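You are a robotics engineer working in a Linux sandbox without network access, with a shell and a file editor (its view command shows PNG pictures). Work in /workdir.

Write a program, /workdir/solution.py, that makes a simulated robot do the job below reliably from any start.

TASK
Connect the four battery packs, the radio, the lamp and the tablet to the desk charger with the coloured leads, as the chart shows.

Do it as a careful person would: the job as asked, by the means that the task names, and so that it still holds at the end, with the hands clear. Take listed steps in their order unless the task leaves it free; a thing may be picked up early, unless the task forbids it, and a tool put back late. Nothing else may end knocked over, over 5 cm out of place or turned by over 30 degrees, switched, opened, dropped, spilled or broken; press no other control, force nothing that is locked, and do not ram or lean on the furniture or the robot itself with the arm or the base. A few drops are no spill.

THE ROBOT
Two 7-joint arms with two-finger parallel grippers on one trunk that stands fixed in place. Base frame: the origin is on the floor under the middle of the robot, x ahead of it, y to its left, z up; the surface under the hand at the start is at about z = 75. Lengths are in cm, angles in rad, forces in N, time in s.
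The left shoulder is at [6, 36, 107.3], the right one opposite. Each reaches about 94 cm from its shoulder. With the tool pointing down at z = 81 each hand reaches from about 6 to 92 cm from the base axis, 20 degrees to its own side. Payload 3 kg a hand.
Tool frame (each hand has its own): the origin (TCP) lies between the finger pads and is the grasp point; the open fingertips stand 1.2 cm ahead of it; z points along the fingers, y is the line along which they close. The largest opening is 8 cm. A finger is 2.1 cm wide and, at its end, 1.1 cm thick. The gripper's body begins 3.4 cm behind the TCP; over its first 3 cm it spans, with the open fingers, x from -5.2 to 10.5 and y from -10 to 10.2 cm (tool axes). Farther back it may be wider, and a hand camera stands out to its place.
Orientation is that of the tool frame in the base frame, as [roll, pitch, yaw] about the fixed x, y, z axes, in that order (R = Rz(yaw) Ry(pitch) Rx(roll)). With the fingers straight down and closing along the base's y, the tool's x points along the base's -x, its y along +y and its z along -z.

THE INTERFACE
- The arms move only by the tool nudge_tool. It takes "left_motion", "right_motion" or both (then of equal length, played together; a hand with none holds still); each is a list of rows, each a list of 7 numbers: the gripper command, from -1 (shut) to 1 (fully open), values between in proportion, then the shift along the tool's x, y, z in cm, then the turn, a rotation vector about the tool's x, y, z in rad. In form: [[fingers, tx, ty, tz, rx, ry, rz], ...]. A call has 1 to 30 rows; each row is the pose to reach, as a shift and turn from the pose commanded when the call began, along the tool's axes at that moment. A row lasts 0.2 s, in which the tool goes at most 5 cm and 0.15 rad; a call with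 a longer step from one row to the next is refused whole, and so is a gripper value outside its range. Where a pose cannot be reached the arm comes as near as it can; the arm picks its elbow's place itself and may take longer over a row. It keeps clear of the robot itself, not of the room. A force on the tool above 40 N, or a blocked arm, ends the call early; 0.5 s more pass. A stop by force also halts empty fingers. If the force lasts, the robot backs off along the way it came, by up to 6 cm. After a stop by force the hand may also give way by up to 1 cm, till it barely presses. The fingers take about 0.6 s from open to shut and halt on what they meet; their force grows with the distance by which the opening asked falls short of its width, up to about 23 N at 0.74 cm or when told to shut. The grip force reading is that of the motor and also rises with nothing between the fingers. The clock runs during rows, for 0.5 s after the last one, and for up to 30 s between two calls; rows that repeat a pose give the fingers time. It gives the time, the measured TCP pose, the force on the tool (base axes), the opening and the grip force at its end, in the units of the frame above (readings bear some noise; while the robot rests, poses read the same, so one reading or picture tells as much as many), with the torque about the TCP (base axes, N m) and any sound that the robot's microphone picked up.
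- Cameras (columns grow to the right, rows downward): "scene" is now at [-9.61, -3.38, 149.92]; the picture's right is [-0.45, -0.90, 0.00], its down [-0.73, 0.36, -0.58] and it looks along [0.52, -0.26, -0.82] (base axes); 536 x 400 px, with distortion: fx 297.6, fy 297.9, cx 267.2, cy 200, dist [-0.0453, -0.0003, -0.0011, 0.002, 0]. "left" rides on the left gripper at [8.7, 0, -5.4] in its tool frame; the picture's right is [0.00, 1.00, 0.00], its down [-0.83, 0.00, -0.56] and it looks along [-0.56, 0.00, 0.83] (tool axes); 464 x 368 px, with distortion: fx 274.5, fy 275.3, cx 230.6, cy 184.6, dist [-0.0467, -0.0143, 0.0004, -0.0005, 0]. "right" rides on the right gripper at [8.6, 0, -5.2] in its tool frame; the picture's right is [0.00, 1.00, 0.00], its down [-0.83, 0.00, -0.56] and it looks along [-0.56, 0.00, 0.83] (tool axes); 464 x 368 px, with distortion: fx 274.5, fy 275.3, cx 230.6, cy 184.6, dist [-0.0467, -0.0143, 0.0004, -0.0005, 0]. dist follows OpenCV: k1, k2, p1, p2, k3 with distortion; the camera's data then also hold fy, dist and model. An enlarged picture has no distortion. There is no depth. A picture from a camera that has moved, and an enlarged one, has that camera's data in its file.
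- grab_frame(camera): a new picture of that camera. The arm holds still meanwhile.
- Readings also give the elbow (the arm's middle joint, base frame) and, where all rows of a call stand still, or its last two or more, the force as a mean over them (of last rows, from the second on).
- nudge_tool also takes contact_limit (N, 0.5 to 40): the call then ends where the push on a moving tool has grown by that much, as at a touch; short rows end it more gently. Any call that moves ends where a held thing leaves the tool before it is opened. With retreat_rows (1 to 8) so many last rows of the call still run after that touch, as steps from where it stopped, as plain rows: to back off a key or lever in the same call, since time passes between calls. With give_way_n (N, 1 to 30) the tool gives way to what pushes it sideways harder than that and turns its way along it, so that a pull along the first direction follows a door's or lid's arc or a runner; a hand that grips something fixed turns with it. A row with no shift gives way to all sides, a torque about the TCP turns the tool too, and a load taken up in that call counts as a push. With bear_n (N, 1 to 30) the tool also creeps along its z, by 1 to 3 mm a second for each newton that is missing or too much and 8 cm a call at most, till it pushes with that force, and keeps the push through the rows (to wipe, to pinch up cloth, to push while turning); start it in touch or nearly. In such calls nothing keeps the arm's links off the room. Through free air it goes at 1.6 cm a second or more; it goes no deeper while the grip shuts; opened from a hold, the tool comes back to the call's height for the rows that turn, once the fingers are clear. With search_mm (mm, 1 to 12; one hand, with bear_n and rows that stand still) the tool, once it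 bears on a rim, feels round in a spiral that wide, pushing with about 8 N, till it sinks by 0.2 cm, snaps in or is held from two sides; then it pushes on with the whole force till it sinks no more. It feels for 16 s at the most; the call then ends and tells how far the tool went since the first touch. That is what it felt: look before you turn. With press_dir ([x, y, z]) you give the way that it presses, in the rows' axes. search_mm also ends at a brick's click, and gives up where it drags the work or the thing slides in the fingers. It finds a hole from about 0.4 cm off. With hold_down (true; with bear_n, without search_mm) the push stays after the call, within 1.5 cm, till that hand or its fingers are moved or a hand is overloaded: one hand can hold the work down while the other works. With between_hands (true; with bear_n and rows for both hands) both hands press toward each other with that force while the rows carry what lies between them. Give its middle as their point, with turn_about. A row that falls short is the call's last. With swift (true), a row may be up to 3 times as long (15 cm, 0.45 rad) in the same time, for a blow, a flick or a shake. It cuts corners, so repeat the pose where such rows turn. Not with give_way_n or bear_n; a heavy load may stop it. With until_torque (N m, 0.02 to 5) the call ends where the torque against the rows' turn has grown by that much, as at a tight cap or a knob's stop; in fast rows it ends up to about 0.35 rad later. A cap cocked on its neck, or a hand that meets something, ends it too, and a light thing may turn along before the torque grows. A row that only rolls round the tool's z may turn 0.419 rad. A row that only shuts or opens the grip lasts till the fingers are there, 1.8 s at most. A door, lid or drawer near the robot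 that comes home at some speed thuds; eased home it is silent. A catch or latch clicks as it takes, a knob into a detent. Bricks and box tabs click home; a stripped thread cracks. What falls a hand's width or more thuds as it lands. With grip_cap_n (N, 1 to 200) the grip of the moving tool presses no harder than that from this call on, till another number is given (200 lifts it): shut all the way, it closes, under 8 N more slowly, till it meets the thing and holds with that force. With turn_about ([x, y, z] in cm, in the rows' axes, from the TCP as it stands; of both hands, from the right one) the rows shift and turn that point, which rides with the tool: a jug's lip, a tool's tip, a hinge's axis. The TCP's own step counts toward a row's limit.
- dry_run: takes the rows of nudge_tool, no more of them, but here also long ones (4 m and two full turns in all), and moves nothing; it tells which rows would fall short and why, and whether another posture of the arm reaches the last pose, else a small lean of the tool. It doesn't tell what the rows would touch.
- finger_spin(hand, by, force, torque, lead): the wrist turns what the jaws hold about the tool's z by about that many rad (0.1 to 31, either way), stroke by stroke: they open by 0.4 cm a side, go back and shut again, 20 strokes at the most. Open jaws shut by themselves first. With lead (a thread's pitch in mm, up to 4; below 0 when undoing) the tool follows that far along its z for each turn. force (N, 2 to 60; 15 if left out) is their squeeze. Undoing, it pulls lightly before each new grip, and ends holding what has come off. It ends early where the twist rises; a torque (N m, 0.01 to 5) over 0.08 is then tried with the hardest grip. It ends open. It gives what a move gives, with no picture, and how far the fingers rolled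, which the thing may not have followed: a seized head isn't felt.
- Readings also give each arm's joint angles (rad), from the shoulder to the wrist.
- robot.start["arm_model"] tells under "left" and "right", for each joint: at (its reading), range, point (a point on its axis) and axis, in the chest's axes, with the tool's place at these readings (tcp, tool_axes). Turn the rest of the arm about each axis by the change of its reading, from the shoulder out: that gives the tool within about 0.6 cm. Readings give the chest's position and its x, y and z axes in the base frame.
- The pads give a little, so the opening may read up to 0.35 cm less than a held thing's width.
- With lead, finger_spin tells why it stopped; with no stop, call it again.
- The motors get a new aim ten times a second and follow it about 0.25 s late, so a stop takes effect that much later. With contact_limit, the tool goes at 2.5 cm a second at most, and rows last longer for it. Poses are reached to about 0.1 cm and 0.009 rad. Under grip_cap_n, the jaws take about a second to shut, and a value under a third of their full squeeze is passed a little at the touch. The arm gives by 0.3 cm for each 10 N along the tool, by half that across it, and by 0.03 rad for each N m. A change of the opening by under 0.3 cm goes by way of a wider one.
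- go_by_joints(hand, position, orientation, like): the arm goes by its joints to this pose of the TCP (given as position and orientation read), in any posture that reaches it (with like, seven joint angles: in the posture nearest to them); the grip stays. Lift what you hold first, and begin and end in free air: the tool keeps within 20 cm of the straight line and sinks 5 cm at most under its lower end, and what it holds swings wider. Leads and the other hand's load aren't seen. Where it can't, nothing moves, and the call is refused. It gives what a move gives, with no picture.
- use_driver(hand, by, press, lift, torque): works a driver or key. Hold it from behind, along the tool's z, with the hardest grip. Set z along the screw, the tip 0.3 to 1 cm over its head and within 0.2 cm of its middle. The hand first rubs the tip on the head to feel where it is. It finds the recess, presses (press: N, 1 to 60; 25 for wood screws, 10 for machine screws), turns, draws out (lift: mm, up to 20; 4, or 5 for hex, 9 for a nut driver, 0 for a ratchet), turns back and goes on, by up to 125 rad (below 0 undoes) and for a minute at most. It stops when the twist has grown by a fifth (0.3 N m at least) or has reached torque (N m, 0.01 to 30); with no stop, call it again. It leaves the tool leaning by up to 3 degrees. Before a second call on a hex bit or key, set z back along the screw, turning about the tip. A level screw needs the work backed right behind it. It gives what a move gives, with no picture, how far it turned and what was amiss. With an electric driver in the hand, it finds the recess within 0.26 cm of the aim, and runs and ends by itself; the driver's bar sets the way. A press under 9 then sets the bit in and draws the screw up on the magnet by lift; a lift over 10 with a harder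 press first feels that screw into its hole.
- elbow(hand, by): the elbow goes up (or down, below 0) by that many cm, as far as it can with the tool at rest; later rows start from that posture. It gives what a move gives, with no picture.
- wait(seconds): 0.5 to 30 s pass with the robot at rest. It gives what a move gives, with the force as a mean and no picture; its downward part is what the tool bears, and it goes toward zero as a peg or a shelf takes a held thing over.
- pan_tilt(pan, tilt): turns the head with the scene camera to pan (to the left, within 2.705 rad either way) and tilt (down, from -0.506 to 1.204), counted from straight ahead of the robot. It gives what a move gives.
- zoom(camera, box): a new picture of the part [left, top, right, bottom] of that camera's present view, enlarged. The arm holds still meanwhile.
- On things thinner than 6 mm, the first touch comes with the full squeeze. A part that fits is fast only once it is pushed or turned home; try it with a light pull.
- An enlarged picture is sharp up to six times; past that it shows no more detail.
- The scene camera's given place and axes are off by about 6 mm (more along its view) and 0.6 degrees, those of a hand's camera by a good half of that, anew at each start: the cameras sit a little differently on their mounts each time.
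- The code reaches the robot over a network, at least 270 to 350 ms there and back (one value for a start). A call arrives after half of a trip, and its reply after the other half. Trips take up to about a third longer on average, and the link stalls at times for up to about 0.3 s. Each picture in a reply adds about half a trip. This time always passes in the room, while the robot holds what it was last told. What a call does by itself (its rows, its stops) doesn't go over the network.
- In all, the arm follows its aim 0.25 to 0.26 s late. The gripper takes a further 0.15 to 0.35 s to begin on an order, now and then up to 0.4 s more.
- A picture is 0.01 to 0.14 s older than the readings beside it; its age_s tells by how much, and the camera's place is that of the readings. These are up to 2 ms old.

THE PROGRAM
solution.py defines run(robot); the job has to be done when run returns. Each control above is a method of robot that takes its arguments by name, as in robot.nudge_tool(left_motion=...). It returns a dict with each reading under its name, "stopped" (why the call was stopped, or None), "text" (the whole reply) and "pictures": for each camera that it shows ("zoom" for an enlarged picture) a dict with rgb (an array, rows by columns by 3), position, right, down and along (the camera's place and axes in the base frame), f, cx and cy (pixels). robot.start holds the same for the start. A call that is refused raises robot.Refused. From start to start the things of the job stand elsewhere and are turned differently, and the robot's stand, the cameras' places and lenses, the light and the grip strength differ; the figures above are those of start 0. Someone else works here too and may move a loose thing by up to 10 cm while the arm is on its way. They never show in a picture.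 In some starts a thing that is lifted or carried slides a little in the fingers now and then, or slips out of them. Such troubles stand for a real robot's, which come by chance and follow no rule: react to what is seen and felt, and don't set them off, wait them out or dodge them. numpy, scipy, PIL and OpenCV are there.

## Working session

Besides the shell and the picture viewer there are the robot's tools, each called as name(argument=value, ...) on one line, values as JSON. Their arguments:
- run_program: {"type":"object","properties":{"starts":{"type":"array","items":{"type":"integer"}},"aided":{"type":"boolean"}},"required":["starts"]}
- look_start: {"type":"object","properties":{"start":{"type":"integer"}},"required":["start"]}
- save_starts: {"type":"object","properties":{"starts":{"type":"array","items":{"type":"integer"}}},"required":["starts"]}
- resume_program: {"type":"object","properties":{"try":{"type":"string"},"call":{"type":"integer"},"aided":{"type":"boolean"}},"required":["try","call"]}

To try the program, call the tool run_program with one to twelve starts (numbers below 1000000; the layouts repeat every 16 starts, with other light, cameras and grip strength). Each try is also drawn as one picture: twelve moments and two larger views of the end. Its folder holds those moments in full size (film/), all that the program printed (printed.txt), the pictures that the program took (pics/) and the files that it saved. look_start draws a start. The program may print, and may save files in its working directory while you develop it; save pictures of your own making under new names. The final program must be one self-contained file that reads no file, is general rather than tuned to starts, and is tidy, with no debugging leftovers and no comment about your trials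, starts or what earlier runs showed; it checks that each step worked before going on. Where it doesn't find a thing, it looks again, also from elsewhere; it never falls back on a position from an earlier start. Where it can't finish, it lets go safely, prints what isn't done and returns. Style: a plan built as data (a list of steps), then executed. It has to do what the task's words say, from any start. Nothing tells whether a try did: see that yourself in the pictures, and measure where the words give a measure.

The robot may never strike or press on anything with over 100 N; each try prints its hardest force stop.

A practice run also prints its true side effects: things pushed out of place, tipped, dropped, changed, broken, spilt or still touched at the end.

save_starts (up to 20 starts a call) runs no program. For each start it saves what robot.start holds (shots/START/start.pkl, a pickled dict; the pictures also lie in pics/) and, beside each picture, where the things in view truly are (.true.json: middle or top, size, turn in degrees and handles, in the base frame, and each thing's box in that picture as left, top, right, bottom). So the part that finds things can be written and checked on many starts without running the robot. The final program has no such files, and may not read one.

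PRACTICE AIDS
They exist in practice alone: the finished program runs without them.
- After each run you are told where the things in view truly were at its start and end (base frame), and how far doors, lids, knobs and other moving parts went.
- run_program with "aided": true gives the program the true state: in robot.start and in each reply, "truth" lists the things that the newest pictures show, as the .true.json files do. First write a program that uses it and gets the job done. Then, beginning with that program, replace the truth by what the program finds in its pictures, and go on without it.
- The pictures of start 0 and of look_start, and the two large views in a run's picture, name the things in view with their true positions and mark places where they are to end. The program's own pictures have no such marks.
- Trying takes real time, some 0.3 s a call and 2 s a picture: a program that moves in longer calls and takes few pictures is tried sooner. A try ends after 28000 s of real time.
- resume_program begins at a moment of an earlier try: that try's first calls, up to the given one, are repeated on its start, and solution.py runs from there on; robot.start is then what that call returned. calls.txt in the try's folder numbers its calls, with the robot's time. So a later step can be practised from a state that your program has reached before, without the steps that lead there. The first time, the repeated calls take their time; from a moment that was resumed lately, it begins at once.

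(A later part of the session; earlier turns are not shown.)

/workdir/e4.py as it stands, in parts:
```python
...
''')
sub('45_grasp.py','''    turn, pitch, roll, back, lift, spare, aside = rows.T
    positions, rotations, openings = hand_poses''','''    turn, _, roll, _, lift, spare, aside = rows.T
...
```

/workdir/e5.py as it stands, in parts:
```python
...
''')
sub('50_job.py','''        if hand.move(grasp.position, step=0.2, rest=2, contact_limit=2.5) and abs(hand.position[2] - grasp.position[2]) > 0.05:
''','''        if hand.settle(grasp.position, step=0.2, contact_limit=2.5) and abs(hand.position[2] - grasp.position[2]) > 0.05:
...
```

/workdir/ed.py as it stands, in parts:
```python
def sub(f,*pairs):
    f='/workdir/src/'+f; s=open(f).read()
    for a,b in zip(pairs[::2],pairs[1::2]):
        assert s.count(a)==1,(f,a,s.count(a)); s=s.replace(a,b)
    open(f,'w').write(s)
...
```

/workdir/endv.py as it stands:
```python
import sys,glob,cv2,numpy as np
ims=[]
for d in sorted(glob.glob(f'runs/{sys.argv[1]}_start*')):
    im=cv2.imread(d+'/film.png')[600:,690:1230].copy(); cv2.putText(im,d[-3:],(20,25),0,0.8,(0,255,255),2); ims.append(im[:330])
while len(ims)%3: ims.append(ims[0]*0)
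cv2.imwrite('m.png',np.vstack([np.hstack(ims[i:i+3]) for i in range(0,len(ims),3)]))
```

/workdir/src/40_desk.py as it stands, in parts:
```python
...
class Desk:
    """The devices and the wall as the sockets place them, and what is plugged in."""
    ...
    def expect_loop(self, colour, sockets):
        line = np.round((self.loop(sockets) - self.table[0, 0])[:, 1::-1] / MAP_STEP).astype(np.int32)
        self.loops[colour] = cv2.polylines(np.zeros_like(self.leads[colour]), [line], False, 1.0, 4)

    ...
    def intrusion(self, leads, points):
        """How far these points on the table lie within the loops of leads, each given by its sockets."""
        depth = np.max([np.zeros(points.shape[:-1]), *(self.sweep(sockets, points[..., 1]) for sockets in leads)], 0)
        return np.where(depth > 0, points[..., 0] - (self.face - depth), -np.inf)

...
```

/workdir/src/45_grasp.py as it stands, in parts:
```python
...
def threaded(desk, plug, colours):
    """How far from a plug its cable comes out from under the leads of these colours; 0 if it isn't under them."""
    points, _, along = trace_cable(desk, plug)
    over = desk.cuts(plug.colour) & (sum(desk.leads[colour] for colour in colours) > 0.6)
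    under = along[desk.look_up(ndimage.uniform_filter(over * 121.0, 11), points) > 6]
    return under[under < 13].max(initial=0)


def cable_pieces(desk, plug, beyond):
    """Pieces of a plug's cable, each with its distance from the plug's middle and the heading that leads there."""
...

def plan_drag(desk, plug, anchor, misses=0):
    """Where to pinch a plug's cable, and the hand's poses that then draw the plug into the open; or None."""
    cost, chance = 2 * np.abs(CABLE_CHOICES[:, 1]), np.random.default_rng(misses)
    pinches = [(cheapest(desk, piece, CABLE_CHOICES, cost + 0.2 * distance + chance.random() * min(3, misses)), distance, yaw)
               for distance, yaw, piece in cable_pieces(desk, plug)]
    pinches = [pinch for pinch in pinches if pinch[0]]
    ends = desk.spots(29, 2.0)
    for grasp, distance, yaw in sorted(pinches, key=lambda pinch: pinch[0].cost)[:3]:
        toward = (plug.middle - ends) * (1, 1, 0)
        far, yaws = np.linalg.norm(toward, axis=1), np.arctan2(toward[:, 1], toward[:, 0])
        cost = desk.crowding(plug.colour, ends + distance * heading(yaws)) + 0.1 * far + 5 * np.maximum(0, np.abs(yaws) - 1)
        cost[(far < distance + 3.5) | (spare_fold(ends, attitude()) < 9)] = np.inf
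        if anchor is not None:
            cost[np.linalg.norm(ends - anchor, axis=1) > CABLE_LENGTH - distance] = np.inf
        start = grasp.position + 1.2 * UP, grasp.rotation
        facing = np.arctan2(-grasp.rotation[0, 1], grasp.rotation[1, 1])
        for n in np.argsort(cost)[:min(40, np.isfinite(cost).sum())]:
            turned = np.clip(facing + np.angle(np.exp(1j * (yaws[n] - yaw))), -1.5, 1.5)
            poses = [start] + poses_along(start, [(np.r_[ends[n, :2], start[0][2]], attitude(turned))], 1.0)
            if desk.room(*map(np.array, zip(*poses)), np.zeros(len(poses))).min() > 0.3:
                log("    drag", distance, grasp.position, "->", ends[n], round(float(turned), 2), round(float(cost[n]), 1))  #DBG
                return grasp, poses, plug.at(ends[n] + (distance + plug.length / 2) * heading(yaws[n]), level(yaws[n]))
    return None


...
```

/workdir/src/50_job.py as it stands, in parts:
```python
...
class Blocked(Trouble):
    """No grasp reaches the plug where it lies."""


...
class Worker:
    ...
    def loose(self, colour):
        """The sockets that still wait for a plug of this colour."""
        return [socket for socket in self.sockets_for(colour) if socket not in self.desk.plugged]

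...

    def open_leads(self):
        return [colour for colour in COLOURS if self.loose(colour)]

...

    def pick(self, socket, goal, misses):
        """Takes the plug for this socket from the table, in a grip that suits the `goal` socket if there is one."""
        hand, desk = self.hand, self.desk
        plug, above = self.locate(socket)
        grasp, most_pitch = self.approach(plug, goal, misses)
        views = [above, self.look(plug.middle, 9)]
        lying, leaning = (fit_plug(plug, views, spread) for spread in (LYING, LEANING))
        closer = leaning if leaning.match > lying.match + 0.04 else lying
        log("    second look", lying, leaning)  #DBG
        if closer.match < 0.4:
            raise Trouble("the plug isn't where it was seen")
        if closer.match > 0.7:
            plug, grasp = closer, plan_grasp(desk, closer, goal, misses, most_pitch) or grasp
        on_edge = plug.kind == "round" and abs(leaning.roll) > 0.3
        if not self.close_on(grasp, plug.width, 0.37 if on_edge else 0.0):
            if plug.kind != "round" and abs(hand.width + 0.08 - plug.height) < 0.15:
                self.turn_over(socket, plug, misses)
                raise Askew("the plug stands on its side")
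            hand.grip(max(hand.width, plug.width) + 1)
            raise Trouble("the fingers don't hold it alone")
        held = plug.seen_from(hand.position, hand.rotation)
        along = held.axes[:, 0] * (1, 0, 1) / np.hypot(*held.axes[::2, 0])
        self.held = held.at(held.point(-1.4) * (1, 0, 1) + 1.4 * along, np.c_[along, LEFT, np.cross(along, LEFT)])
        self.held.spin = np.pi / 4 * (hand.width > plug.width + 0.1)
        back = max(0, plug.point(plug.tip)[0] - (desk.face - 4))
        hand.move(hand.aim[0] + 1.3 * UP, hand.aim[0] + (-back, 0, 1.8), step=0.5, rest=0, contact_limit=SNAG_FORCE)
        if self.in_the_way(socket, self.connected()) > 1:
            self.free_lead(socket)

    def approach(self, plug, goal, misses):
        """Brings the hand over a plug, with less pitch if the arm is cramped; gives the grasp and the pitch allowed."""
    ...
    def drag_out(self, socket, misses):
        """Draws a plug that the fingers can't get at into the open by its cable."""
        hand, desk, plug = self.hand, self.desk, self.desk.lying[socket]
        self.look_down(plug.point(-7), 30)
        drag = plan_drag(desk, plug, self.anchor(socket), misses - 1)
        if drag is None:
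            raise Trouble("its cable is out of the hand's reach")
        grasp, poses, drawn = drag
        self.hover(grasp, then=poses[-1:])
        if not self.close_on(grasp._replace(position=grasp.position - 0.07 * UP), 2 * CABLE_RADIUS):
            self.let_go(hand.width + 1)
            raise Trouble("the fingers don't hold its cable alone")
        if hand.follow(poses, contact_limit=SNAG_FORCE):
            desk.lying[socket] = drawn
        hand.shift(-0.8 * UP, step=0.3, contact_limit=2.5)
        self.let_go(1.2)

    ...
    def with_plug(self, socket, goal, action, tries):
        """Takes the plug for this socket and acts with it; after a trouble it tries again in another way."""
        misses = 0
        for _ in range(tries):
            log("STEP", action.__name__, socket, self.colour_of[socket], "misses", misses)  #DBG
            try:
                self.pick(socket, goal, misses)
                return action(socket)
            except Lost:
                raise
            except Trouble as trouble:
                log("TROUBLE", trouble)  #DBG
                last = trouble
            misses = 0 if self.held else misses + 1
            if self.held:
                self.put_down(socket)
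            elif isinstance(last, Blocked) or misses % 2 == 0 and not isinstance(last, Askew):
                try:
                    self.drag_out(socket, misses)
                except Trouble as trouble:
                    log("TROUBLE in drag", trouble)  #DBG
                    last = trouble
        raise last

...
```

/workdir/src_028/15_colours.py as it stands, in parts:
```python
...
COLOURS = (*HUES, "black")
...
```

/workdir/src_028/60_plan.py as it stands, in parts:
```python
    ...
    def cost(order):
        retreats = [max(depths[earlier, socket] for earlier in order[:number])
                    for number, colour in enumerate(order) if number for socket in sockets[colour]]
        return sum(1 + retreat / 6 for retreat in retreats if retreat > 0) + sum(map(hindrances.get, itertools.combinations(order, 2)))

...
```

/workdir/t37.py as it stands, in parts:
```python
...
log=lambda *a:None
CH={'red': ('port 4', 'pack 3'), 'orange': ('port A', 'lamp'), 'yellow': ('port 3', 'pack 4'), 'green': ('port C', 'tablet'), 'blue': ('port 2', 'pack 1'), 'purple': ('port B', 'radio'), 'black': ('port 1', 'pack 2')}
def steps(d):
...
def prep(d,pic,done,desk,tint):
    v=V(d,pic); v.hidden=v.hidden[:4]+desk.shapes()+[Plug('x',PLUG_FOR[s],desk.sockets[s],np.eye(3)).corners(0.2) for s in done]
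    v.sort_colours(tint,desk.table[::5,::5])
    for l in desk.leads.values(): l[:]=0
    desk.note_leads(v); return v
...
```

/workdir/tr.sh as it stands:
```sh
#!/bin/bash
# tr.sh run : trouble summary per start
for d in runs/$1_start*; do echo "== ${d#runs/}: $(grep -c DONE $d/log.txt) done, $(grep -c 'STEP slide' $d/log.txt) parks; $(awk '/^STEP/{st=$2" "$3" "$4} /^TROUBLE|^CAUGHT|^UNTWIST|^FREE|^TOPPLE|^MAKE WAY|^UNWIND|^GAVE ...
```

```bash
cd /workdir && cat > e6.py <<'EOF'
from ed import *
sub('45_grasp.py',
'''    """How far from a plug its cable comes out from under the leads of these colours; 0 if it isn't under them."""''',
'''    """How far from a plug its cable comes out from under leads of these colours; 0 if none lies on it near the plug."""''',
'''    return under[under < 13].max(initial=0)''',
'''    return under[under < 13].max() if np.any(under < 8.5) else 0''',
'''def plan_drag(desk, plug, anchor, misses=0):
    """Where to pinch a plug's cable, and the hand's poses that then draw the plug into the open; or None."""''',
'''def plan_drag(desk, plug, anchor, misses=0, beyond=0):
    """Where to pinch a plug's cable, `beyond` what lies on it, and the poses that draw the plug into the open; or None."""''',
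'''in cable_pieces(desk, plug)]''', '''in cable_pieces(desk, plug, beyond)]''',
'''        cost[(far < distance + 3.5) |''',
'''        bends = np.angle(np.exp(1j * (yaws - yaw)))
        if beyond:
            cost += 1.5 * np.maximum(0, distance + beyond + 4.5 - far) + 4 * np.maximum(0, np.abs(bends) - 0.5)
        cost[(far < distance + 3.5) |''',
'''np.clip(facing + np.angle(np.exp(1j * (yaws[n] - yaw))), -1.5, 1.5)''', '''np.clip(facing + bends[n], -1.5, 1.5)''',
'''log("    drag", distance,''', '''log("    drag", beyond, distance,''')
sub('50_job.py',
'''    def open_leads(self):''',
'''    def threading(self, socket):
        """How far from the plug for this socket its cable comes out from under connected leads, or 0."""
        return threaded(self.desk, self.desk.lying[socket], [colour for colour in COLOURS if not self.loose(colour)])

    def open_leads(self):''',
'''    def pick(self, socket, goal, misses):''', '''    def pick(self, socket, goal, misses, even_if_threaded):''',
'''        grasp, most_pitch = self.approach(plug, goal, misses)
''','''        if self.threading(socket) and not even_if_threaded:
            raise Blocked("another lead lies on its cable")
        grasp, most_pitch = self.approach(plug, goal, misses)
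''',
'''plan_drag(desk, plug, self.anchor(socket), misses - 1)''', '''plan_drag(desk, plug, self.anchor(socket), misses - 1, self.threading(socket))''',
'''        for _ in range(tries):''', '''        for attempt in range(tries):''',
'''self.pick(socket, goal, misses)''', '''self.pick(socket, goal, misses, even_if_threaded=attempt % 3 == 2)''',
'''    """No grasp reaches the plug where it lies."""''', '''    """The plug can't be taken up where it lies."""''')
EOF
python e6.py && python build.py && cat > t38.py <<'EOF'
exec(open('t37.py').read().split("def one")[0])
import dev
def one(d):
    tint=pickle.load(open(f'runs/{d}/tint.pkl','rb')); desk=Desk(pickle.load(open(f'runs/{d}/desk.pkl','rb'))[1]); res=[]
    for c,s in CH.items(): desk.expect_loop(c,s)
    for act,sock,pic,plug,con,done,ev in steps(d):
        if not con: continue
        prep(d,pic,done,desk,tint); t=threaded(desk,plug,con)
        if not t: continue
        partner=[s for s in CH[plug.colour] if s!=sock][0]
        anchor=desk.sockets[partner] if partner in done else None
        r=plan_drag(desk,plug,anchor,0,t)
        txt=f"{d[:3]}_{d[9:]}:{pic} {sock} {plug.colour} thr {t:.1f} at {plug.middle[:2].round(1)} y{plug.yaw:.1f} anchor {anchor is not None} "
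        if r: txt+=f"pinch {r[0].position[:2].round(1)} end {r[1][-1][0][:2].round(1)} plug-> {r[2].middle[:2].round(1)} moved {np.linalg.norm(r[2].middle-plug.middle):.1f} in {desk.intrusion([CH[c] for c in con],r[2].middle[None]).max():.1f}"
        res.append(txt)
    return res
if __name__=='__main__':
    r=Pool(2).map(one,[d[5:] for d in sorted(glob.glob(f'runs/{sys.argv[1]}_start*'))])
    print('\n'.join(sum(r,[])))
EOF
python t38.py 031 | grep -v "^  "
```

```text
1889 lines
031_150:41 pack 3 red thr 1.4 at [47.  -7.6] y0.9 anchor True pinch [ 44.4 -10.7] end [ 36.4 -13. ] plug-> [ 40.  -11.2] moved 7.9 in -7.6
031_157:68 pack 3 red thr 1.9 at [58.3  2.2] y0.7 anchor True pinch [55.4 -0.3] end [49.4 -4.1] plug-> [52.7 -1.8] moved 6.9 in -4.6
031_172:41 pack 3 red thr 2.3 at [37.4 -9.4] y0.9 anchor True pinch [ 35.1 -12.4] end [ 27.5 -14.1] plug-> [ 31.1 -12.4] moved 6.9 in -6.7
031_172:44 pack 3 red thr 7.4 at [42.3 -4.2] y1.2 anchor True pinch [ 38.6 -12.7] end [ 33.5 -28.1] plug-> [ 36.6 -19.6] moved 16.4 in -inf
031_175:49 pack 4 yellow thr 2.3 at [46.9 -0.7] y-1.1 anchor False pinch [45.2  2.7] end [37.5  6.9] plug-> [40.6  4.4] moved 8.1 in -8.3
031_175:51 pack 4 yellow thr 2.1 at [47.3  0. ] y-0.7 anchor False pinch [44.1  2.8] end [41.5  8.9] plug-> [43.7  5.5] moved 6.6 in -6.6
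031_175:53 pack 4 yellow thr 2.3 at [48.   0.5] y-0.5 anchor False pinch [44.7  2.4] end [37.5  2.9] plug-> [41.4  2. ] moved 6.8 in -5.6
031_175:89 tablet green thr 7.4 at [ 54.7 -43.7] y-1.0 anchor True 
031_189:79 pack 3 red thr 2.9 at [58.   1.4] y0.6 anchor False pinch [53.9 -1.2] end [49.5 -8.1] plug-> [52.8 -4.4] moved 7.8 in -7.0
031_189:81 pack 3 red thr 2.9 at [58.1  1. ] y0.3 anchor False pinch [53.1 -0.4] end [47.5 -6.1] plug-> [51.6 -3.3] moved 7.8 in -7.0
031_189:83 pack 3 red thr 2.8 at [57.8  0.8] y0.2 anchor False pinch [53.1 -0.2] end [47.5 -6.1] plug-> [51.6 -3.3] moved 7.5 in -7.0
031_189:91 pack 1 blue thr 2.4 at [ 57.1 -24.4] y-0.6 anchor True pinch [ 54.  -22.2] end [ 49.5 -16.1] plug-> [ 52.2 -19.1] moved 7.4 in -8.0
031_189:93 pack 1 blue thr 5.1 at [ 60.2 -23.8] y-1.0 anchor True pinch [ 54.6 -12.9] end [53.5  3.9] plug-> [56.3 -7.8] moved 16.5 in -10.7
031_189:95 pack 1 blue thr 4.5 at [ 59.6 -23. ] y-0.5 anchor True pinch [ 54.6 -18.5] end [ 47.5 -12.1] plug-> [ 52.7 -16.8] moved 9.3 in -11.3
031_189:97 pack 1 blue thr 3.5 at [ 58.8 -22.9] y-0.5 anchor True pinch [ 54.2 -19.3] end [ 49.5 -12.1] plug-> [ 53.4 -16.6] moved 8.3 in -10.7
031_189:99 pack 1 blue thr 3.1 at [ 58.5 -21.9] y-0.5 anchor True pinch [ 54.2 -19.2] end [ 49.5 -12.1] plug-> [ 52.8 -15.8] moved 8.3 in -12.3
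031_189:101 pack 1 blue thr 3.2 at [ 58.4 -21.5] y-0.5 anchor True pinch [ 54.  -17.4] end [ 49.5 -10.1] plug-> [ 53.2 -14.8] moved 8.5 in -13.5
031_190:51 pack 2 black thr 2.8 at [39.7 -0. ] y0.2 anchor True pinch [34.9 -0.8] end [27.5  1.9] plug-> [32.4  1.1] moved 7.4 in -5.5
031_190:53 pack 2 black thr 3.2 at [39.9  0.5] y0.2 anchor True pinch [34.9 -0.6] end [27.5 -4.1] plug-> [32.2 -2.3] moved 8.2 in -5.0
031_193:65 pack 3 red thr 1.2 at [38.6 -7.4] y1.1 anchor True pinch [ 36.7 -10.8] end [ 31.5 -14.1] plug-> [ 34.4 -11.3] moved 5.7 in -2.6
031_193:84 tablet green thr 1.9 at [ 40.6 -45.5] y-0.4 anchor False pinch [ 36.  -43.8] end [ 31.5 -50.1] plug-> [ 36.  -47.8] moved 5.1 in -inf
031_193:90 tablet green thr 1.8 at [ 40.5 -45.7] y-0.4 anchor False pinch [ 36.1 -43.8] end [ 27.5 -58.1] plug-> [ 31.1 -54.6] moved 12.9 in -inf
031_193:92 tablet green thr 2.0 at [ 42.3 -49.6] y-0.4 anchor False pinch [ 36.7 -47.2] end [ 35.5 -38.1] plug-> [ 38.6 -43.3] moved 7.4 in -2.8
031_193:94 tablet green thr 2.1 at [ 42.9 -50.6] y-0.5 anchor False pinch [ 37.7 -47.8] end [ 35.5 -40.1] plug-> [ 39. -45.] moved 6.9 in -7.6
031_193:107 port A orange thr 12.9 at [ 45.2 -43.1] y0.7 anchor True 
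031_193:113 port A orange thr 5.9 at [ 38.3 -41.5] y0.8 anchor True pinch [ 33.4 -49. ] end [ 29.5 -58.1] plug-> [ 33.8 -50.2] moved 9.8 in -inf
031_193:115 port A orange thr 4.2 at [ 37.8 -49.2] y0.9 anchor True pinch [ 34.6 -54.2] end [ 27.5 -58.1] plug-> [ 32.1 -54.2] moved 7.6 in -inf
031_193:117 port A orange thr 4.6 at [ 40.3 -48.7] y0.4 anchor True pinch [ 34.6 -52.7] end [ 27.5 -58.1] plug-> [ 33.2 -54. ] moved 8.8 in -inf
031_193:123 radio purple thr 3.1 at [ 46.  -61.5] y-0.7 anchor True pinch [ 41.9 -58.4] end [ 37.5 -44.1] plug-> [ 39.7 -48.6] moved 14.3 in -inf
031_193:132 tablet green thr 12.7 at [ 45.8 -52.2] y-0.9 anchor True 
```

run_program(starts=[204,205,206,207,208,209,200,220,221,222,223,225])

```text
start 204: the program ran to its end; ended at 1444 s after 593 calls; force stops 0; side effects: none; picture: runs/032_start204/film.png
truly, at the start (base frame, cm): yellow charging lead middle [40.7, 6.9, 75.2]; yellow barrel plug middle [52.6, 10.1, 75.5], turned -86.0 degrees; yellow barrel plug middle [52.9, 5.4, 75.5], turned -86.0 degrees; black charging lead middle [35.2, -8.7, 75.2]; black barrel plug middle [47.5, -8.1, 75.5], turned -99.0 degrees; black barrel plug middle [46.8, -12.9, 75.5], turned -99.0 degrees; red charging lead middle [35.9, -20.4, 75.2]; red barrel plug middle [47.6, -16.9, 75.5], turned -85.0 degrees; red barrel plug middle [48.1, -21.6, 75.5], turned -85.0 degrees; blue charging lead middle [42.7, -33.6, 75.2]; blue barrel plug middle [54.3, -32.6, 75.5], turned -84.0 degrees; blue barrel plug middle [54.8, -37.3, 75.5], turned -83.0 degrees; green charging lead middle [35.9, -38.2, 75.2]; green flat plug middle [48.2, -37.7, 75.4], turned -99.0 degrees; green small plug middle [47.4, -42.4, 75.4], turned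 -99.0 degrees; orange charging lead middle [32.9, -47.7, 75.2]
truly, at the end (base frame, cm): yellow charging lead middle [44.9, -13.2, 76.8]; yellow barrel plug middle [55.3, -20.3, 78.6], turned -90.0 degrees; yellow barrel plug middle [55.3, -6.5, 78.6], turned -90.0 degrees; black charging lead middle [43.9, -7.2, 76.4]; black barrel plug middle [55.3, 0.3, 78.6], turned -90.0 degrees; black barrel plug middle [55.3, -14.5, 78.5], turned -90.0 degrees; red charging lead middle [44.5, -13.5, 76.5]; red barrel plug middle [55.3, -3.1, 78.6], turned -90.0 degrees; red barrel plug middle [55.3, -23.2, 78.6], turned -90.0 degrees; blue charging lead middle [46.2, -6.8, 77.3]; blue barrel plug middle [55.3, -17.4, 78.6], turned -90.0 degrees; blue barrel plug middle [55.3, 3.7, 78.6], turned -90.0 degrees; green charging lead middle [45.8, -45.5, 76.8]; green flat plug middle [55.3, -32.9, 78.6], turned -90.0 degrees; green small plug middle [55.1, -60.4, 78.6], turned -98.0 degrees; orange charging lead middle [45.4, -41.8, 76.9]
All leads are connected.

start 205: the program ran to its end; ended at 1580 s after 654 calls; force stops 0; side effects: none; picture: runs/032_start205/film.png
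truly, at the start (base frame, cm): yellow charging lead middle [54.9, 9.8, 75.2]; yellow barrel plug middle [67.1, 12.1, 75.5], turned -91.0 degrees; yellow barrel plug middle [67.0, 7.3, 75.5], turned -91.0 degrees; black charging lead middle [54.1, 3.4, 75.2]; black barrel plug middle [66.4, 3.8, 75.5], turned -99.0 degrees; black barrel plug middle [65.6, -0.9, 75.5], turned -99.0 degrees; red charging lead middle [55.4, -4.7, 76.5]; red barrel plug middle [67.4, -2.7, 75.5], turned -103.0 degrees; red barrel plug middle [67.1, -7.5, 75.5], turned -46.0 degrees; blue charging lead middle [54.4, -9.7, 75.3]; blue barrel plug middle [65.9, -14.3, 75.5], turned -125.0 degrees; blue barrel plug middle [63.1, -18.2, 75.5], turned -123.0 degrees; green charging lead middle [56.8, -29.5, 75.2]; green flat plug middle [69.0, -28.0, 75.4], turned -94.0 degrees; green small plug middle [68.6, -32.8, 75.4], turned -94.0 degrees; orange charging lead middle [52.5, -44.0, 75.2]
truly, at the end (base frame, cm): yellow charging lead middle [66.3, -5.9, 77.7]; yellow barrel plug middle [75.3, -10.3, 78.5], turned -172.0 degrees; yellow barrel plug middle [75.3, 3.5, 78.6], turned -179.0 degrees; black charging lead middle [64.1, 4.1, 76.3]; black barrel plug middle [75.3, 10.3, 78.6], turned -90.0 degrees; black barrel plug middle [75.3, -4.5, 78.6], turned -90.0 degrees; red charging lead middle [64.6, -3.5, 76.6]; red barrel plug middle [75.3, 6.9, 78.6], turned -90.0 degrees; red barrel plug middle [75.3, -13.2, 78.6], turned -90.0 degrees; blue charging lead middle [65.3, 2.8, 77.5]; blue barrel plug middle [75.3, -7.4, 78.6], turned -90.0 degrees; blue barrel plug middle [75.3, 13.7, 78.6], turned -90.0 degrees; green charging lead middle [65.9, -36.2, 76.7]; green flat plug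 middle [75.3, -22.9, 78.6], turned -90.0 degrees; green small plug middle [75.1, -50.5, 78.6], turned -96.0 degrees; orange charging lead middle [65.2, -29.5, 76.6]
All leads are connected.

start 206: the program ran to its end; ended at 1490 s after 628 calls; force stops 0; side effects: none; picture: runs/032_start206/film.png
truly, at the start (base frame, cm): yellow charging lead middle [29.6, 4.8, 75.2]; yellow barrel plug middle [39.1, 11.1, 75.5], turned -69.0 degrees; yellow barrel plug middle [42.1, 8.2, 75.5], turned -73.0 degrees; black charging lead middle [31.9, -0.7, 76.4]; black barrel plug middle [43.7, 2.8, 75.7], turned -73.0 degrees; black barrel plug middle [43.9, -2.0, 75.5], turned -100.0 degrees; red charging lead middle [41.8, -0.8, 75.2]; red barrel plug middle [53.2, 3.5, 75.5], turned -80.0 degrees; red barrel plug middle [54.1, -1.2, 75.5], turned -80.0 degrees; blue charging lead middle [38.6, -17.9, 75.2]; blue barrel plug middle [50.6, -15.0, 75.5], turned -87.0 degrees; blue barrel plug middle [50.8, -19.7, 75.5], turned -87.0 degrees; green charging lead middle [39.1, -27.9, 75.2]; green flat plug middle [50.9, -24.6, 75.4], turned -86.0 degrees; green small plug middle [51.1, -29.4, 75.4], turned -86.0 degrees; orange charging lead middle [31.2, -36.0, 75.2]
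truly, at the end (base frame, cm): yellow charging lead middle [44.9, -3.5, 77.0]; yellow barrel plug middle [55.3, -10.3, 78.6], turned -90.0 degrees; yellow barrel plug middle [55.3, 3.5, 78.6], turned -90.0 degrees; black charging lead middle [43.8, 3.0, 76.8]; black barrel plug middle [55.3, 10.3, 78.6], turned -90.0 degrees; black barrel plug middle [55.3, -4.5, 78.6], turned -163.0 degrees; red charging lead middle [44.5, -3.0, 76.4]; red barrel plug middle [55.3, 6.9, 78.6], turned -88.0 degrees; red barrel plug middle [55.3, -13.2, 78.6], turned -90.0 degrees; blue charging lead middle [46.2, 3.0, 77.2]; blue barrel plug middle [55.3, -7.4, 78.6], turned -90.0 degrees; blue barrel plug middle [55.3, 13.7, 78.6], turned -90.0 degrees; green charging lead middle [45.7, -36.4, 76.5]; green flat plug middle [55.2, -23.0, 78.6], turned -84.0 degrees; green small plug middle [55.1, -50.4, 78.6], turned -99.0 degrees; orange charging lead middle [45.1, -29.3, 76.6]
All leads are connected.

start 207: the program ran to its end; ended at 1428 s after 577 calls; force stops 0; side effects: none; picture: runs/032_start207/film.png
truly, at the start (base frame, cm): yellow charging lead middle [50.8, 4.5, 75.2]; yellow barrel plug middle [63.0, 6.4, 75.5], turned -93.0 degrees; yellow barrel plug middle [62.8, 1.6, 75.5], turned -93.0 degrees; black charging lead middle [47.0, -8.7, 75.4]; black barrel plug middle [57.9, -2.8, 75.6], turned -70.0 degrees; black barrel plug middle [59.1, -7.3, 75.6], turned -71.0 degrees; red charging lead middle [52.8, -8.5, 75.2]; red barrel plug middle [64.2, -13.2, 75.5], turned -125.0 degrees; red barrel plug middle [61.5, -17.1, 75.5], turned -123.0 degrees; blue charging lead middle [47.7, -24.4, 75.2]; blue barrel plug middle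 [59.6, -21.3, 75.5], turned -86.0 degrees; blue barrel plug middle [59.9, -26.1, 75.5], turned -86.0 degrees; green charging lead middle [44.4, -33.8, 75.3]; green flat plug middle [56.9, -33.6, 75.4], turned -96.0 degrees; green small plug middle [55.4, -38.2, 75.5], turned -101.0 degrees; orange charging lead middle [51.9, -33.5, 75.4]
truly, at the end (base frame, cm): yellow charging lead middle [54.7, -7.2, 76.9]; yellow barrel plug middle [65.3, -15.3, 78.6], turned -90.0 degrees; yellow barrel plug middle [65.3, -1.5, 78.5], turned -90.0 degrees; black charging lead middle [53.9, -1.9, 76.5]; black barrel plug middle [65.3, 5.3, 78.6], turned -90.0 degrees; black barrel plug middle [65.3, -9.5, 78.6], turned -90.0 degrees; red charging lead middle [57.6, -6.2, 77.4]; red barrel plug middle [65.3, 1.9, 78.6], turned -90.0 degrees; red barrel plug middle [65.3, -18.2, 78.6], turned -90.0 degrees; blue charging lead middle [55.5, -2.4, 77.9]; blue barrel plug middle [65.3, -12.4, 78.6], turned -90.0 degrees; blue barrel plug middle [65.3, 8.7, 78.6], turned -90.0 degrees; green charging lead middle [55.9, -41.1, 76.6]; green flat plug middle [65.3, -27.9, 78.6], turned -90.0 degrees; green small plug middle [65.1, -55.5, 78.6], turned -97.0 degrees; orange charging lead middle [55.5, -34.0, 76.1]
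All leads are connected.

start 208: the program ran to its end; ended at 1880 s after 762 calls; force stops 0; side effects: none; picture: runs/032_start208/film.png
truly, at the start (base frame, cm): yellow charging lead middle [34.5, 1.0, 75.2]; yellow barrel plug middle [46.7, 2.2, 75.5], turned -95.0 degrees; yellow barrel plug middle [46.3, -2.6, 75.5], turned -95.0 degrees; black charging lead middle [41.4, -8.7, 75.2]; black barrel plug middle [52.7, -3.7, 75.5], turned -77.0 degrees; black barrel plug middle [53.8, -8.4, 75.5], turned -77.0 degrees; red charging lead middle [37.9, -17.7, 75.2]; red barrel plug middle [49.4, -13.0, 75.5], turned -79.0 degrees; red barrel plug middle [50.1, -17.8, 75.5], turned -80.0 degrees; blue charging lead middle [32.5, -24.7, 75.3]; blue barrel plug middle [44.0, -26.0, 75.5], turned -111.0 degrees; blue barrel plug middle [44.0, -30.7, 75.5], turned -111.0 degrees; green charging lead middle [41.9, -33.6, 75.2]; green flat plug middle [54.1, -35.8, 75.4], turned -111.0 degrees; green small plug middle [52.2, -40.2, 75.4], turned -112.0 degrees; orange charging lead middle [33.3, -44.0, 75.2]
truly, at the end (base frame, cm): yellow charging lead middle [45.8, -13.0, 76.5]; yellow barrel plug middle [55.3, -20.2, 78.6], turned -92.0 degrees; yellow barrel plug middle [55.3, -6.5, 78.6], turned -89.0 degrees; black charging lead middle [45.0, -9.7, 77.9]; black barrel plug middle [55.3, -14.5, 78.6], turned -177.0 degrees; black barrel plug middle [55.3, 0.3, 78.6], turned -172.0 degrees; red charging lead middle [44.6, -13.3, 76.4]; red barrel plug middle [55.3, -3.1, 78.6], turned -90.0 degrees; red barrel plug middle [55.3, -23.2, 78.6], turned -90.0 degrees; blue charging lead middle [46.9, -8.7, 77.2]; blue barrel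 plug middle [55.3, -17.4, 78.6], turned -90.0 degrees; blue barrel plug middle [55.2, 3.6, 78.6], turned -87.0 degrees; green charging lead middle [45.8, -46.5, 76.5]; green flat plug middle [55.3, -33.0, 78.6], turned -86.0 degrees; green small plug middle [55.1, -60.5, 78.6], turned -96.0 degrees; orange charging lead middle [45.1, -39.2, 76.6]
pack 2: its cable is out of the hand's reach
pack 2: the lead or the hand caught on something
All leads are connected.

start 209: the program ran to its end; ended at 1445 s after 588 calls; force stops 0; side effects: none; picture: runs/032_start209/film.png
truly, at the start (base frame, cm): yellow charging lead middle [43.0, 9.7, 75.2]; yellow barrel plug middle [55.3, 9.3, 75.5], turned -103.0 degrees; yellow barrel plug middle [54.2, 4.6, 75.5], turned -103.0 degrees; black charging lead middle [44.7, -13.6, 75.3]; black barrel plug middle [54.5, -6.2, 75.5], turned -63.0 degrees; black barrel plug middle [56.7, -10.5, 75.5], turned -63.0 degrees; red charging lead middle [33.1, -19.1, 75.3]; red barrel plug middle [45.1, -14.5, 75.5], turned -75.0 degrees; red barrel plug middle [44.5, -19.2, 75.6], turned -69.0 degrees; blue charging lead middle [41.2, -23.9, 75.3]; blue barrel plug middle [52.0, -20.5, 75.5], turned -86.0 degrees; blue barrel plug middle [54.2, -24.5, 75.5], turned -83.0 degrees; green charging lead middle [40.3, -37.5, 75.2]; green flat plug middle [52.4, -35.8, 75.4], turned -93.0 degrees; green small plug middle [52.1, -40.6, 75.4], turned -93.0 degrees; orange charging lead middle [35.1, -54.0, 75.2]
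truly, at the end (base frame, cm): yellow charging lead middle [44.8, -12.9, 77.0]; yellow barrel plug middle [55.3, -20.3, 78.5], turned -90.0 degrees; yellow barrel plug middle [55.3, -6.5, 78.6], turned -90.0 degrees; black charging lead middle [44.0, -6.1, 76.5]; black barrel plug middle [55.3, 0.3, 78.6], turned -90.0 degrees; black barrel plug middle [55.3, -14.5, 78.6], turned -90.0 degrees; red charging lead middle [44.5, -13.4, 76.9]; red barrel plug middle [55.3, -3.1, 78.6], turned -90.0 degrees; red barrel plug middle [55.3, -23.2, 78.6], turned -90.0 degrees; blue charging lead middle [46.4, -7.3, 77.0]; blue barrel plug middle [55.3, -17.4, 78.6], turned -91.0 degrees; blue barrel plug middle [55.3, 3.7, 78.6], turned -90.0 degrees; green charging lead middle [46.0, -45.4, 76.9]; green flat plug middle [55.3, -32.9, 78.5], turned -90.0 degrees; green small plug middle [55.1, -60.6, 78.6], turned -95.0 degrees; orange charging lead middle [45.4, -40.0, 76.4]
All leads are connected.

start 200: the program ran to its end; ended at 1386 s after 557 calls; force stops 0; side effects: none; picture: runs/032_start200/film.png
truly, at the start (base frame, cm): yellow charging lead middle [45.0, 11.6, 75.3]; yellow barrel plug middle [56.6, 15.7, 75.5], turned -82.0 degrees; yellow barrel plug middle [57.3, 11.0, 75.6], turned -82.0 degrees; black charging lead middle [40.8, -6.2, 74.9]; black barrel plug middle [53.5, -3.3, 75.5], turned -87.0 degrees; black barrel plug middle [52.1, -9.7, 75.6], turned -89.0 degrees; red charging lead middle [54.6, 7.0, 75.2]; red barrel plug middle [66.4, 3.4, 75.5], turned -118.0 degrees; red barrel plug middle [64.1, -0.8, 75.5], turned -118.0 degrees; blue charging lead middle [51.9, -9.0, 75.2]; blue barrel plug middle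 [64.0, -8.5, 75.5], turned -101.0 degrees; blue barrel plug middle [63.7, -13.4, 75.5], turned -96.0 degrees; green charging lead middle [51.9, -22.9, 75.3]; green flat plug middle [62.9, -19.6, 75.4], turned -97.0 degrees; green small plug middle [64.8, -24.6, 75.4], turned -87.0 degrees; orange charging lead middle [44.6, -24.9, 75.2]
truly, at the end (base frame, cm): yellow charging lead middle [58.9, 2.6, 76.5]; yellow barrel plug middle [70.3, 8.5, 78.6], turned -90.0 degrees; yellow barrel plug middle [70.3, -5.3, 78.6], turned -90.0 degrees; black charging lead middle [60.1, 7.5, 76.7]; black barrel plug middle [70.3, 0.5, 78.5], turned -170.0 degrees; black barrel plug middle [70.3, 15.3, 78.7], turned -90.0 degrees; red charging lead middle [59.6, 1.9, 76.4]; red barrel plug middle [70.3, 11.9, 78.6], turned -90.0 degrees; red barrel plug middle [70.3, -8.2, 78.6], turned -90.0 degrees; blue charging lead middle [62.6, 8.2, 77.1]; blue barrel plug middle [70.3, -2.4, 78.6], turned -91.0 degrees; blue barrel plug middle [70.3, 18.7, 78.6], turned -90.0 degrees; green charging lead middle [60.8, -31.6, 76.5]; green flat plug middle [70.2, -18.0, 78.6], turned -86.0 degrees; green small plug middle [70.1, -45.5, 78.6], turned -96.0 degrees; orange charging lead middle [60.1, -24.3, 76.6]
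All leads are connected.

start 220: the program ran to its end; ended at 1266 s after 498 calls; force stops 1, the hardest at 40 N; side effects: none; picture: runs/032_start220/film.png
truly, at the start (base frame, cm): yellow charging lead middle [40.7, 6.9, 75.2]; yellow barrel plug middle [52.6, 10.1, 75.5], turned -86.0 degrees; yellow barrel plug middle [52.9, 5.3, 75.5], turned -86.0 degrees; black charging lead middle [35.2, -8.7, 75.2]; black barrel plug middle [47.5, -8.1, 75.5], turned -99.0 degrees; black barrel plug middle [46.8, -12.9, 75.5], turned -99.0 degrees; red charging lead middle [35.8, -20.4, 75.2]; red barrel plug middle [47.6, -16.9, 75.5], turned -85.0 degrees; red barrel plug middle [48.1, -21.7, 75.5], turned -85.0 degrees; blue charging lead middle [42.7, -33.6, 75.2]; blue barrel plug middle [54.3, -32.6, 75.5], turned -84.0 degrees; blue barrel plug middle [54.8, -37.3, 75.5], turned -83.0 degrees; green charging lead middle [35.9, -38.3, 75.2]; green flat plug middle [48.2, -37.7, 75.4], turned -99.0 degrees; green small plug middle [47.4, -42.4, 75.4], turned -99.0 degrees; orange charging lead middle [32.8, -47.7, 75.2]
truly, at the end (base frame, cm): yellow charging lead middle [44.9, -13.3, 76.8]; yellow barrel plug middle [55.3, -20.3, 78.6], turned -90.0 degrees; yellow barrel plug middle [55.3, -6.5, 78.5], turned -90.0 degrees; black charging lead middle [43.9, -7.1, 76.5]; black barrel plug middle [55.3, 0.3, 78.6], turned -90.0 degrees; black barrel plug middle [55.3, -14.5, 78.6], turned -90.0 degrees; red charging lead middle [44.6, -13.6, 76.6]; red barrel plug middle [55.3, -3.1, 78.6], turned -90.0 degrees; red barrel plug middle [55.3, -23.2, 78.6], turned -90.0 degrees; blue charging lead middle [46.2, -6.7, 77.4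]; blue barrel plug middle [55.3, -17.4, 78.6], turned -90.0 degrees; blue barrel plug middle [55.3, 3.7, 78.6], turned -90.0 degrees; green charging lead middle [45.8, -46.2, 76.7]; green flat plug middle [55.3, -32.9, 78.6], turned -90.0 degrees; green small plug middle [55.0, -60.5, 78.6], turned -96.0 degrees; orange charging lead middle [45.2, -39.1, 75.9]
All leads are connected.

start 221: the program ran to its end; ended at 1679 s after 691 calls; force stops 0; side effects: none; picture: runs/032_start221/film.png
truly, at the start (base frame, cm): yellow charging lead middle [54.9, 9.8, 75.2]; yellow barrel plug middle [67.1, 12.1, 75.5], turned -91.0 degrees; yellow barrel plug middle [67.0, 7.3, 75.5], turned -91.0 degrees; black charging lead middle [54.1, 3.4, 75.2]; black barrel plug middle [66.4, 3.8, 75.5], turned -99.0 degrees; black barrel plug middle [65.6, -0.9, 75.5], turned -99.0 degrees; red charging lead middle [55.4, -4.7, 76.5]; red barrel plug middle [67.4, -2.7, 75.5], turned -103.0 degrees; red barrel plug middle [67.1, -7.5, 75.5], turned -46.0 degrees; blue charging lead middle [54.4, -9.7, 75.3]; blue barrel plug middle [65.9, -14.3, 75.5], turned -125.0 degrees; blue barrel plug middle [63.1, -18.2, 75.5], turned -123.0 degrees; green charging lead middle [56.8, -29.5, 75.2]; green flat plug middle [69.0, -28.0, 75.4], turned -94.0 degrees; green small plug middle [68.6, -32.8, 75.4], turned -94.0 degrees; orange charging lead middle [52.5, -44.0, 75.2]
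truly, at the end (base frame, cm): yellow charging lead middle [64.6, -2.7, 77.1]; yellow barrel plug middle [75.3, -10.3, 78.6], turned -90.0 degrees; yellow barrel plug middle [75.3, 3.5, 78.6], turned -90.0 degrees; black charging lead middle [64.0, 3.8, 76.5]; black barrel plug middle [75.3, 10.3, 78.6], turned -89.0 degrees; black barrel plug middle [75.3, -4.5, 78.6], turned -90.0 degrees; red charging lead middle [64.9, -4.2, 76.7]; red barrel plug middle [75.3, 6.9, 78.5], turned -90.0 degrees; red barrel plug middle [75.3, -13.2, 78.6], turned -90.0 degrees; blue charging lead middle [66.4, 2.6, 76.9]; blue barrel plug middle [75.3, -7.4, 78.6], turned -90.0 degrees; blue barrel plug middle [75.3, 13.7, 78.6], turned -90.0 degrees; green charging lead middle [65.8, -36.2, 76.7]; green flat plug middle [75.3, -22.9, 78.6], turned -90.0 degrees; green small plug middle [75.1, -50.5, 78.6], turned -97.0 degrees; orange charging lead middle [65.4, -28.9, 76.8]
All leads are connected.

start 222: the program ran to its end; ended at 1757 s after 711 calls; force stops 0; side effects: none; picture: runs/032_start222/film.png
truly, at the start (base frame, cm): yellow charging lead middle [29.6, 4.8, 75.2]; yellow barrel plug middle [39.1, 11.1, 75.5], turned -69.0 degrees; yellow barrel plug middle [42.1, 8.2, 75.5], turned -73.0 degrees; black charging lead middle [31.9, -0.7, 76.4]; black barrel plug middle [43.7, 2.8, 75.7], turned -73.0 degrees; black barrel plug middle [43.9, -2.0, 75.5], turned -100.0 degrees; red charging lead middle [41.8, -0.8, 75.2]; red barrel plug middle [53.2, 3.5, 75.5], turned -80.0 degrees; red barrel plug middle [54.1, -1.2, 75.5], turned -80.0 degrees; blue charging lead middle [38.6, -17.9, 75.2]; blue barrel plug middle [50.6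, -15.0, 75.5], turned -87.0 degrees; blue barrel plug middle [50.8, -19.8, 75.5], turned -87.0 degrees; green charging lead middle [39.0, -27.9, 75.2]; green flat plug middle [50.9, -24.6, 75.4], turned -86.0 degrees; green small plug middle [51.1, -29.4, 75.4], turned -86.0 degrees; orange charging lead middle [31.2, -36.0, 75.2]
truly, at the end (base frame, cm): yellow charging lead middle [44.9, -3.7, 76.9]; yellow barrel plug middle [55.3, -10.3, 78.6], turned -90.0 degrees; yellow barrel plug middle [55.3, 3.5, 78.5], turned -89.0 degrees; black charging lead middle [43.9, 3.0, 76.6]; black barrel plug middle [55.2, 10.3, 78.7], turned -90.0 degrees; black barrel plug middle [55.3, -4.5, 78.6], turned -90.0 degrees; red charging lead middle [44.5, -3.0, 76.5]; red barrel plug middle [55.3, 6.9, 78.6], turned -90.0 degrees; red barrel plug middle [55.3, -13.2, 78.6], turned -90.0 degrees; blue charging lead middle [46.7, 3.0, 77.9]; blue barrel plug middle [55.3, -7.4, 78.5], turned 13.0 degrees; blue barrel plug middle [55.3, 13.7, 78.6], turned 1.0 degrees; green charging lead middle [45.7, -36.3, 76.5]; green flat plug middle [55.3, -23.0, 78.6], turned -87.0 degrees; green small plug middle [55.1, -50.5, 78.6], turned -98.0 degrees; orange charging lead middle [45.1, -29.4, 76.6]
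All leads are connected.

start 223: the program ran to its end; ended at 1300 s after 506 calls; force stops 0; side effects: none; picture: runs/032_start223/film.png
truly, at the start (base frame, cm): yellow charging lead middle [50.8, 4.6, 75.2]; yellow barrel plug middle [63.0, 6.4, 75.5], turned -92.0 degrees; yellow barrel plug middle [62.8, 1.6, 75.5], turned -92.0 degrees; black charging lead middle [47.0, -8.7, 75.4]; black barrel plug middle [57.9, -2.8, 75.6], turned -70.0 degrees; black barrel plug middle [59.1, -7.2, 75.6], turned -71.0 degrees; red charging lead middle [52.8, -8.5, 75.2]; red barrel plug middle [64.2, -13.2, 75.5], turned -125.0 degrees; red barrel plug middle [61.5, -17.1, 75.5], turned -123.0 degrees; blue charging lead middle [47.7, -24.4, 75.2]; blue barrel plug middle [59.6, -21.3, 75.5], turned -86.0 degrees; blue barrel plug middle [59.9, -26.1, 75.5], turned -86.0 degrees; green charging lead middle [44.4, -33.8, 75.3]; green flat plug middle [56.9, -33.6, 75.4], turned -96.0 degrees; green small plug middle [55.4, -38.2, 75.5], turned -101.0 degrees; orange charging lead middle [51.9, -33.5, 75.4]
truly, at the end (base frame, cm): yellow charging lead middle [54.7, -7.3, 76.7]; yellow barrel plug middle [65.3, -15.3, 78.6], turned -90.0 degrees; yellow barrel plug middle [65.3, -1.5, 78.6], turned -90.0 degrees; black charging lead middle [53.9, -2.1, 76.5]; black barrel plug middle [65.3, 5.3, 78.6], turned -90.0 degrees; black barrel plug middle [65.3, -9.4, 78.6], turned -91.0 degrees; red charging lead middle [56.9, -6.3, 77.9]; red barrel plug middle [65.3, 1.9, 78.6], turned -90.0 degrees; red barrel plug middle [65.3, -18.2, 78.6], turned -90.0 degrees; blue charging lead middle [55.6, -2.3, 77.7]; blue barrel plug middle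 [65.3, -12.4, 78.6], turned -90.0 degrees; blue barrel plug middle [65.3, 8.7, 78.6], turned -90.0 degrees; green charging lead middle [55.9, -41.1, 76.9]; green flat plug middle [65.3, -27.9, 78.6], turned -90.0 degrees; green small plug middle [65.1, -55.5, 78.6], turned -97.0 degrees; orange charging lead middle [55.2, -33.9, 76.5]
All leads are connected.

start 225: the program ran to its end; ended at 1528 s after 628 calls; force stops 0; side effects: none; picture: runs/032_start225/film.png
truly, at the start (base frame, cm): yellow charging lead middle [43.0, 9.7, 75.2]; yellow barrel plug middle [55.3, 9.3, 75.5], turned -103.0 degrees; yellow barrel plug middle [54.2, 4.6, 75.5], turned -103.0 degrees; black charging lead middle [44.7, -13.6, 75.3]; black barrel plug middle [54.5, -6.2, 75.5], turned -63.0 degrees; black barrel plug middle [56.7, -10.5, 75.5], turned -63.0 degrees; red charging lead middle [33.1, -19.1, 75.3]; red barrel plug middle [45.1, -14.5, 75.5], turned -75.0 degrees; red barrel plug middle [44.5, -19.1, 75.6], turned -69.0 degrees; blue charging lead middle [41.2, -23.9, 75.3]; blue barrel plug middle [52.0, -20.5, 75.5], turned -86.0 degrees; blue barrel plug middle [54.2, -24.5, 75.5], turned -83.0 degrees; green charging lead middle [40.3, -37.5, 75.2]; green flat plug middle [52.5, -35.7, 75.4], turned -93.0 degrees; green small plug middle [52.1, -40.5, 75.4], turned -93.0 degrees; orange charging lead middle [35.2, -54.0, 75.2]
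truly, at the end (base frame, cm): yellow charging lead middle [44.8, -12.9, 76.9]; yellow barrel plug middle [55.3, -20.3, 78.5], turned -90.0 degrees; yellow barrel plug middle [55.3, -6.5, 78.6], turned -90.0 degrees; black charging lead middle [44.0, -5.9, 76.5]; black barrel plug middle [55.3, 0.3, 78.6], turned -90.0 degrees; black barrel plug middle [55.3, -14.5, 78.6], turned -90.0 degrees; red charging lead middle [44.6, -13.7, 76.7]; red barrel plug middle [55.3, -3.1, 78.6], turned -90.0 degrees; red barrel plug middle [55.3, -23.2, 78.6], turned -90.0 degrees; blue charging lead middle [46.4, -7.2, 77.0]; blue barrel plug middle [55.3, -17.4, 78.6], turned -90.0 degrees; blue barrel plug middle [55.3, 3.7, 78.6], turned -90.0 degrees; green charging lead middle [45.7, -46.0, 77.3]; green flat plug middle [55.3, -32.9, 78.6], turned -90.0 degrees; green small plug middle [55.1, -60.5, 78.6], turned -96.0 degrees; orange charging lead middle [45.1, -41.3, 76.9]
All leads are connected.
```

```bash
cd /workdir && cp -r src src_032 && ./tr.sh 032 300; grep -n "heard: pop\|stopped in.*40\|above 40" runs/032_*/log.txt | cut -c1-260; python endv.py 032
```

```text
== 032_start200: 14 done, 7 parks; 
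   662 deliver port 3: plug needs a better grip; 
== 032_start204: 14 done, 5 parks; 
   337 slide_back port C: MAKE WAY pack 3 1.9; 
   366 slide_back pack 3: arm can't get there clear ; 
   1132 deliver tablet green: CAUGHT; CAUGHT; lead or hand caught on som; CAUGHT; CAUGHT; lead or hand caught on som; 
== 032_start205: 14 done, 9 parks; 
   451 slide_back port C: MAKE WAY pack 1 1.6; 
   695 deliver pack 2: MAKE WAY pack 4 5.4; 
   715 slide_back pack 4: FREE; 
   890 deliver pack 3: another lead lies on its c; 
   1082 deliver lamp orange: fingers don't hold it alon; plug lies out of hand's re; plug needs a better grip; 
== 032_start206: 14 done, 11 parks; 
   463 slide_back pack 1: MAKE WAY port 2 3.8; 
   555 deliver pack 3: MAKE WAY port 2 4.6; 
   705 deliver pack 2: another lead lies on its c; MAKE WAY port 2 6.3; 
   815 slide_back port 2: another lead lies on its c; 
== 032_start207: 14 done, 9 parks; 
   659 deliver pack 4: another lead lies on its c; 
   960 deliver lamp orange: MAKE WAY port C 8.1; 
   982 slide_back port C: FREE; MAKE WAY tablet 1.6; 
   1006 slide_back tablet green: another lead lies on its c; 
== 032_start208: 15 done, 12 parks; 
   405 slide_back port 1: MAKE WAY port 1 4.4; 
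   628 deliver port 3: CAUGHT; 
   691 deliver pack 2: plug lies out of hand's re; in drag its cable is out o; plug lies out of hand's re; in drag its cable is out o; plug lies out of hand's re; in drag its cable is out o; plug lies out of hand's re; in drag its cable is out o; plug lies out of hand's re; in drag its cable is out 
   1105 deliver port A: something is under fingers; 
   1271 slide_back pack 2: plug lies out of hand's re; POP; another lead lies on its c; lead or hand caught on som; GAVE UP Step(action=<funct; 
   1476 slide_back port 1: FREE; 
   1495 slide_back pack 2: another lead lies on its c; 
== 032_start209: 14 done, 9 parks; 
   403 slide_back port 3: MAKE WAY pack 4 8.3; 
   496 deliver port 1: MAKE WAY pack 4 4.7; 
   839 deliver pack 3: another lead lies on its c; 
   1032 deliver port 3: MAKE WAY tablet 3.4; 
   1051 slide_back tablet green: FREE; lead or hand caught on som; 
== 032_start220: 14 done, 4 parks; 
   147 slide_back port 4: UNWIND; 
   328 slide_back port C: MAKE WAY pack 3 2.1; 
   518 deliver pack 3: another lead lies on its c; 
   1022 deliver tablet green: CAUGHT; POP; CAUGHT; lead or hand caught on som; 
== 032_start221: 14 done, 9 parks; 
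   464 slide_back port C: MAKE WAY pack 1 1.8; 
   579 deliver radio purple: plug needs a better grip; 
   751 deliver pack 2: MAKE WAY pack 4 6.4; 
   771 slide_back pack 4: FREE; 
   948 deliver pack 3: another lead lies on its c; 
   1125 deliver lamp orange: plug lies out of hand's re; plug lies out of hand's re; plug needs a better grip; 
   1328 deliver port C: another lead lies on its c; 
== 032_start222: 14 done, 10 parks; 
   467 slide_back pack 1: MAKE WAY port 2 3.5; 
   557 deliver pack 3: MAKE WAY port 2 4.5; 
   710 deliver pack 2: another lead lies on its c; arm can't get there clear ; arm can't get there clear ; arm can't get there clear ; MAKE WAY port 2 4.2; 
   996 slide_back port 2: FREE; 
== 032_start223: 14 done, 6 parks; 
   650 deliver pack 4: another lead lies on its c; 
== 032_start225: 14 done, 8 parks; 
   428 slide_back port 3: MAKE WAY pack 4 8.6; 
   521 deliver port 1: MAKE WAY pack 4 3.7; 
   882 deliver pack 3: fingers don't hold it alon; another lead lies on its c; 
   1093 deliver port 3: MAKE WAY tablet 2.2; 
   1110 slide_back tablet green: FREE; 
   1258 deliver tablet green: CAUGHT; CAUGHT; lead or hand caught on som; 
runs/032_start208/log.txt:1302:    1439s reach [43.51  2.93 83.05] [-0.  -0.  -0.1] err [0.03 0.02 0.06] F [-1.1, -1.1, -0.7] w 8.0 q [-1.3, -0.7, 2.1, 2.1, 1.0, 0.9, 0.2]  ['heard: pop']
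runs/032_start220/log.txt:543:    501s settle [ 35.12 -12.5   76.22] [ 0.96  0.   -0.  ] err [-0.06  0.08 -0.05] F [0.0, -0.5, 0.2] w 1.61 q [-1.2, -0.7, 2.1, 2.6, 1.4, 0.6, -1.3] stopped in row 10 (right hand): the force on the tool passed its limit at 40 N (
runs/032_start220/log.txt:1025:    1168s reach [ 39.25 -42.88  83.14] [-0.13  0.04 -0.01] err [ 0.02 -0.02 -0.04] F [0.5, 0.3, -0.7] w 1.17 q [1.6, 0.7, -1.4, 2.8, 1.3, 0.7, -0.9] stopped in row 5 (right hand): the force on the tool changed by as much as was a
```

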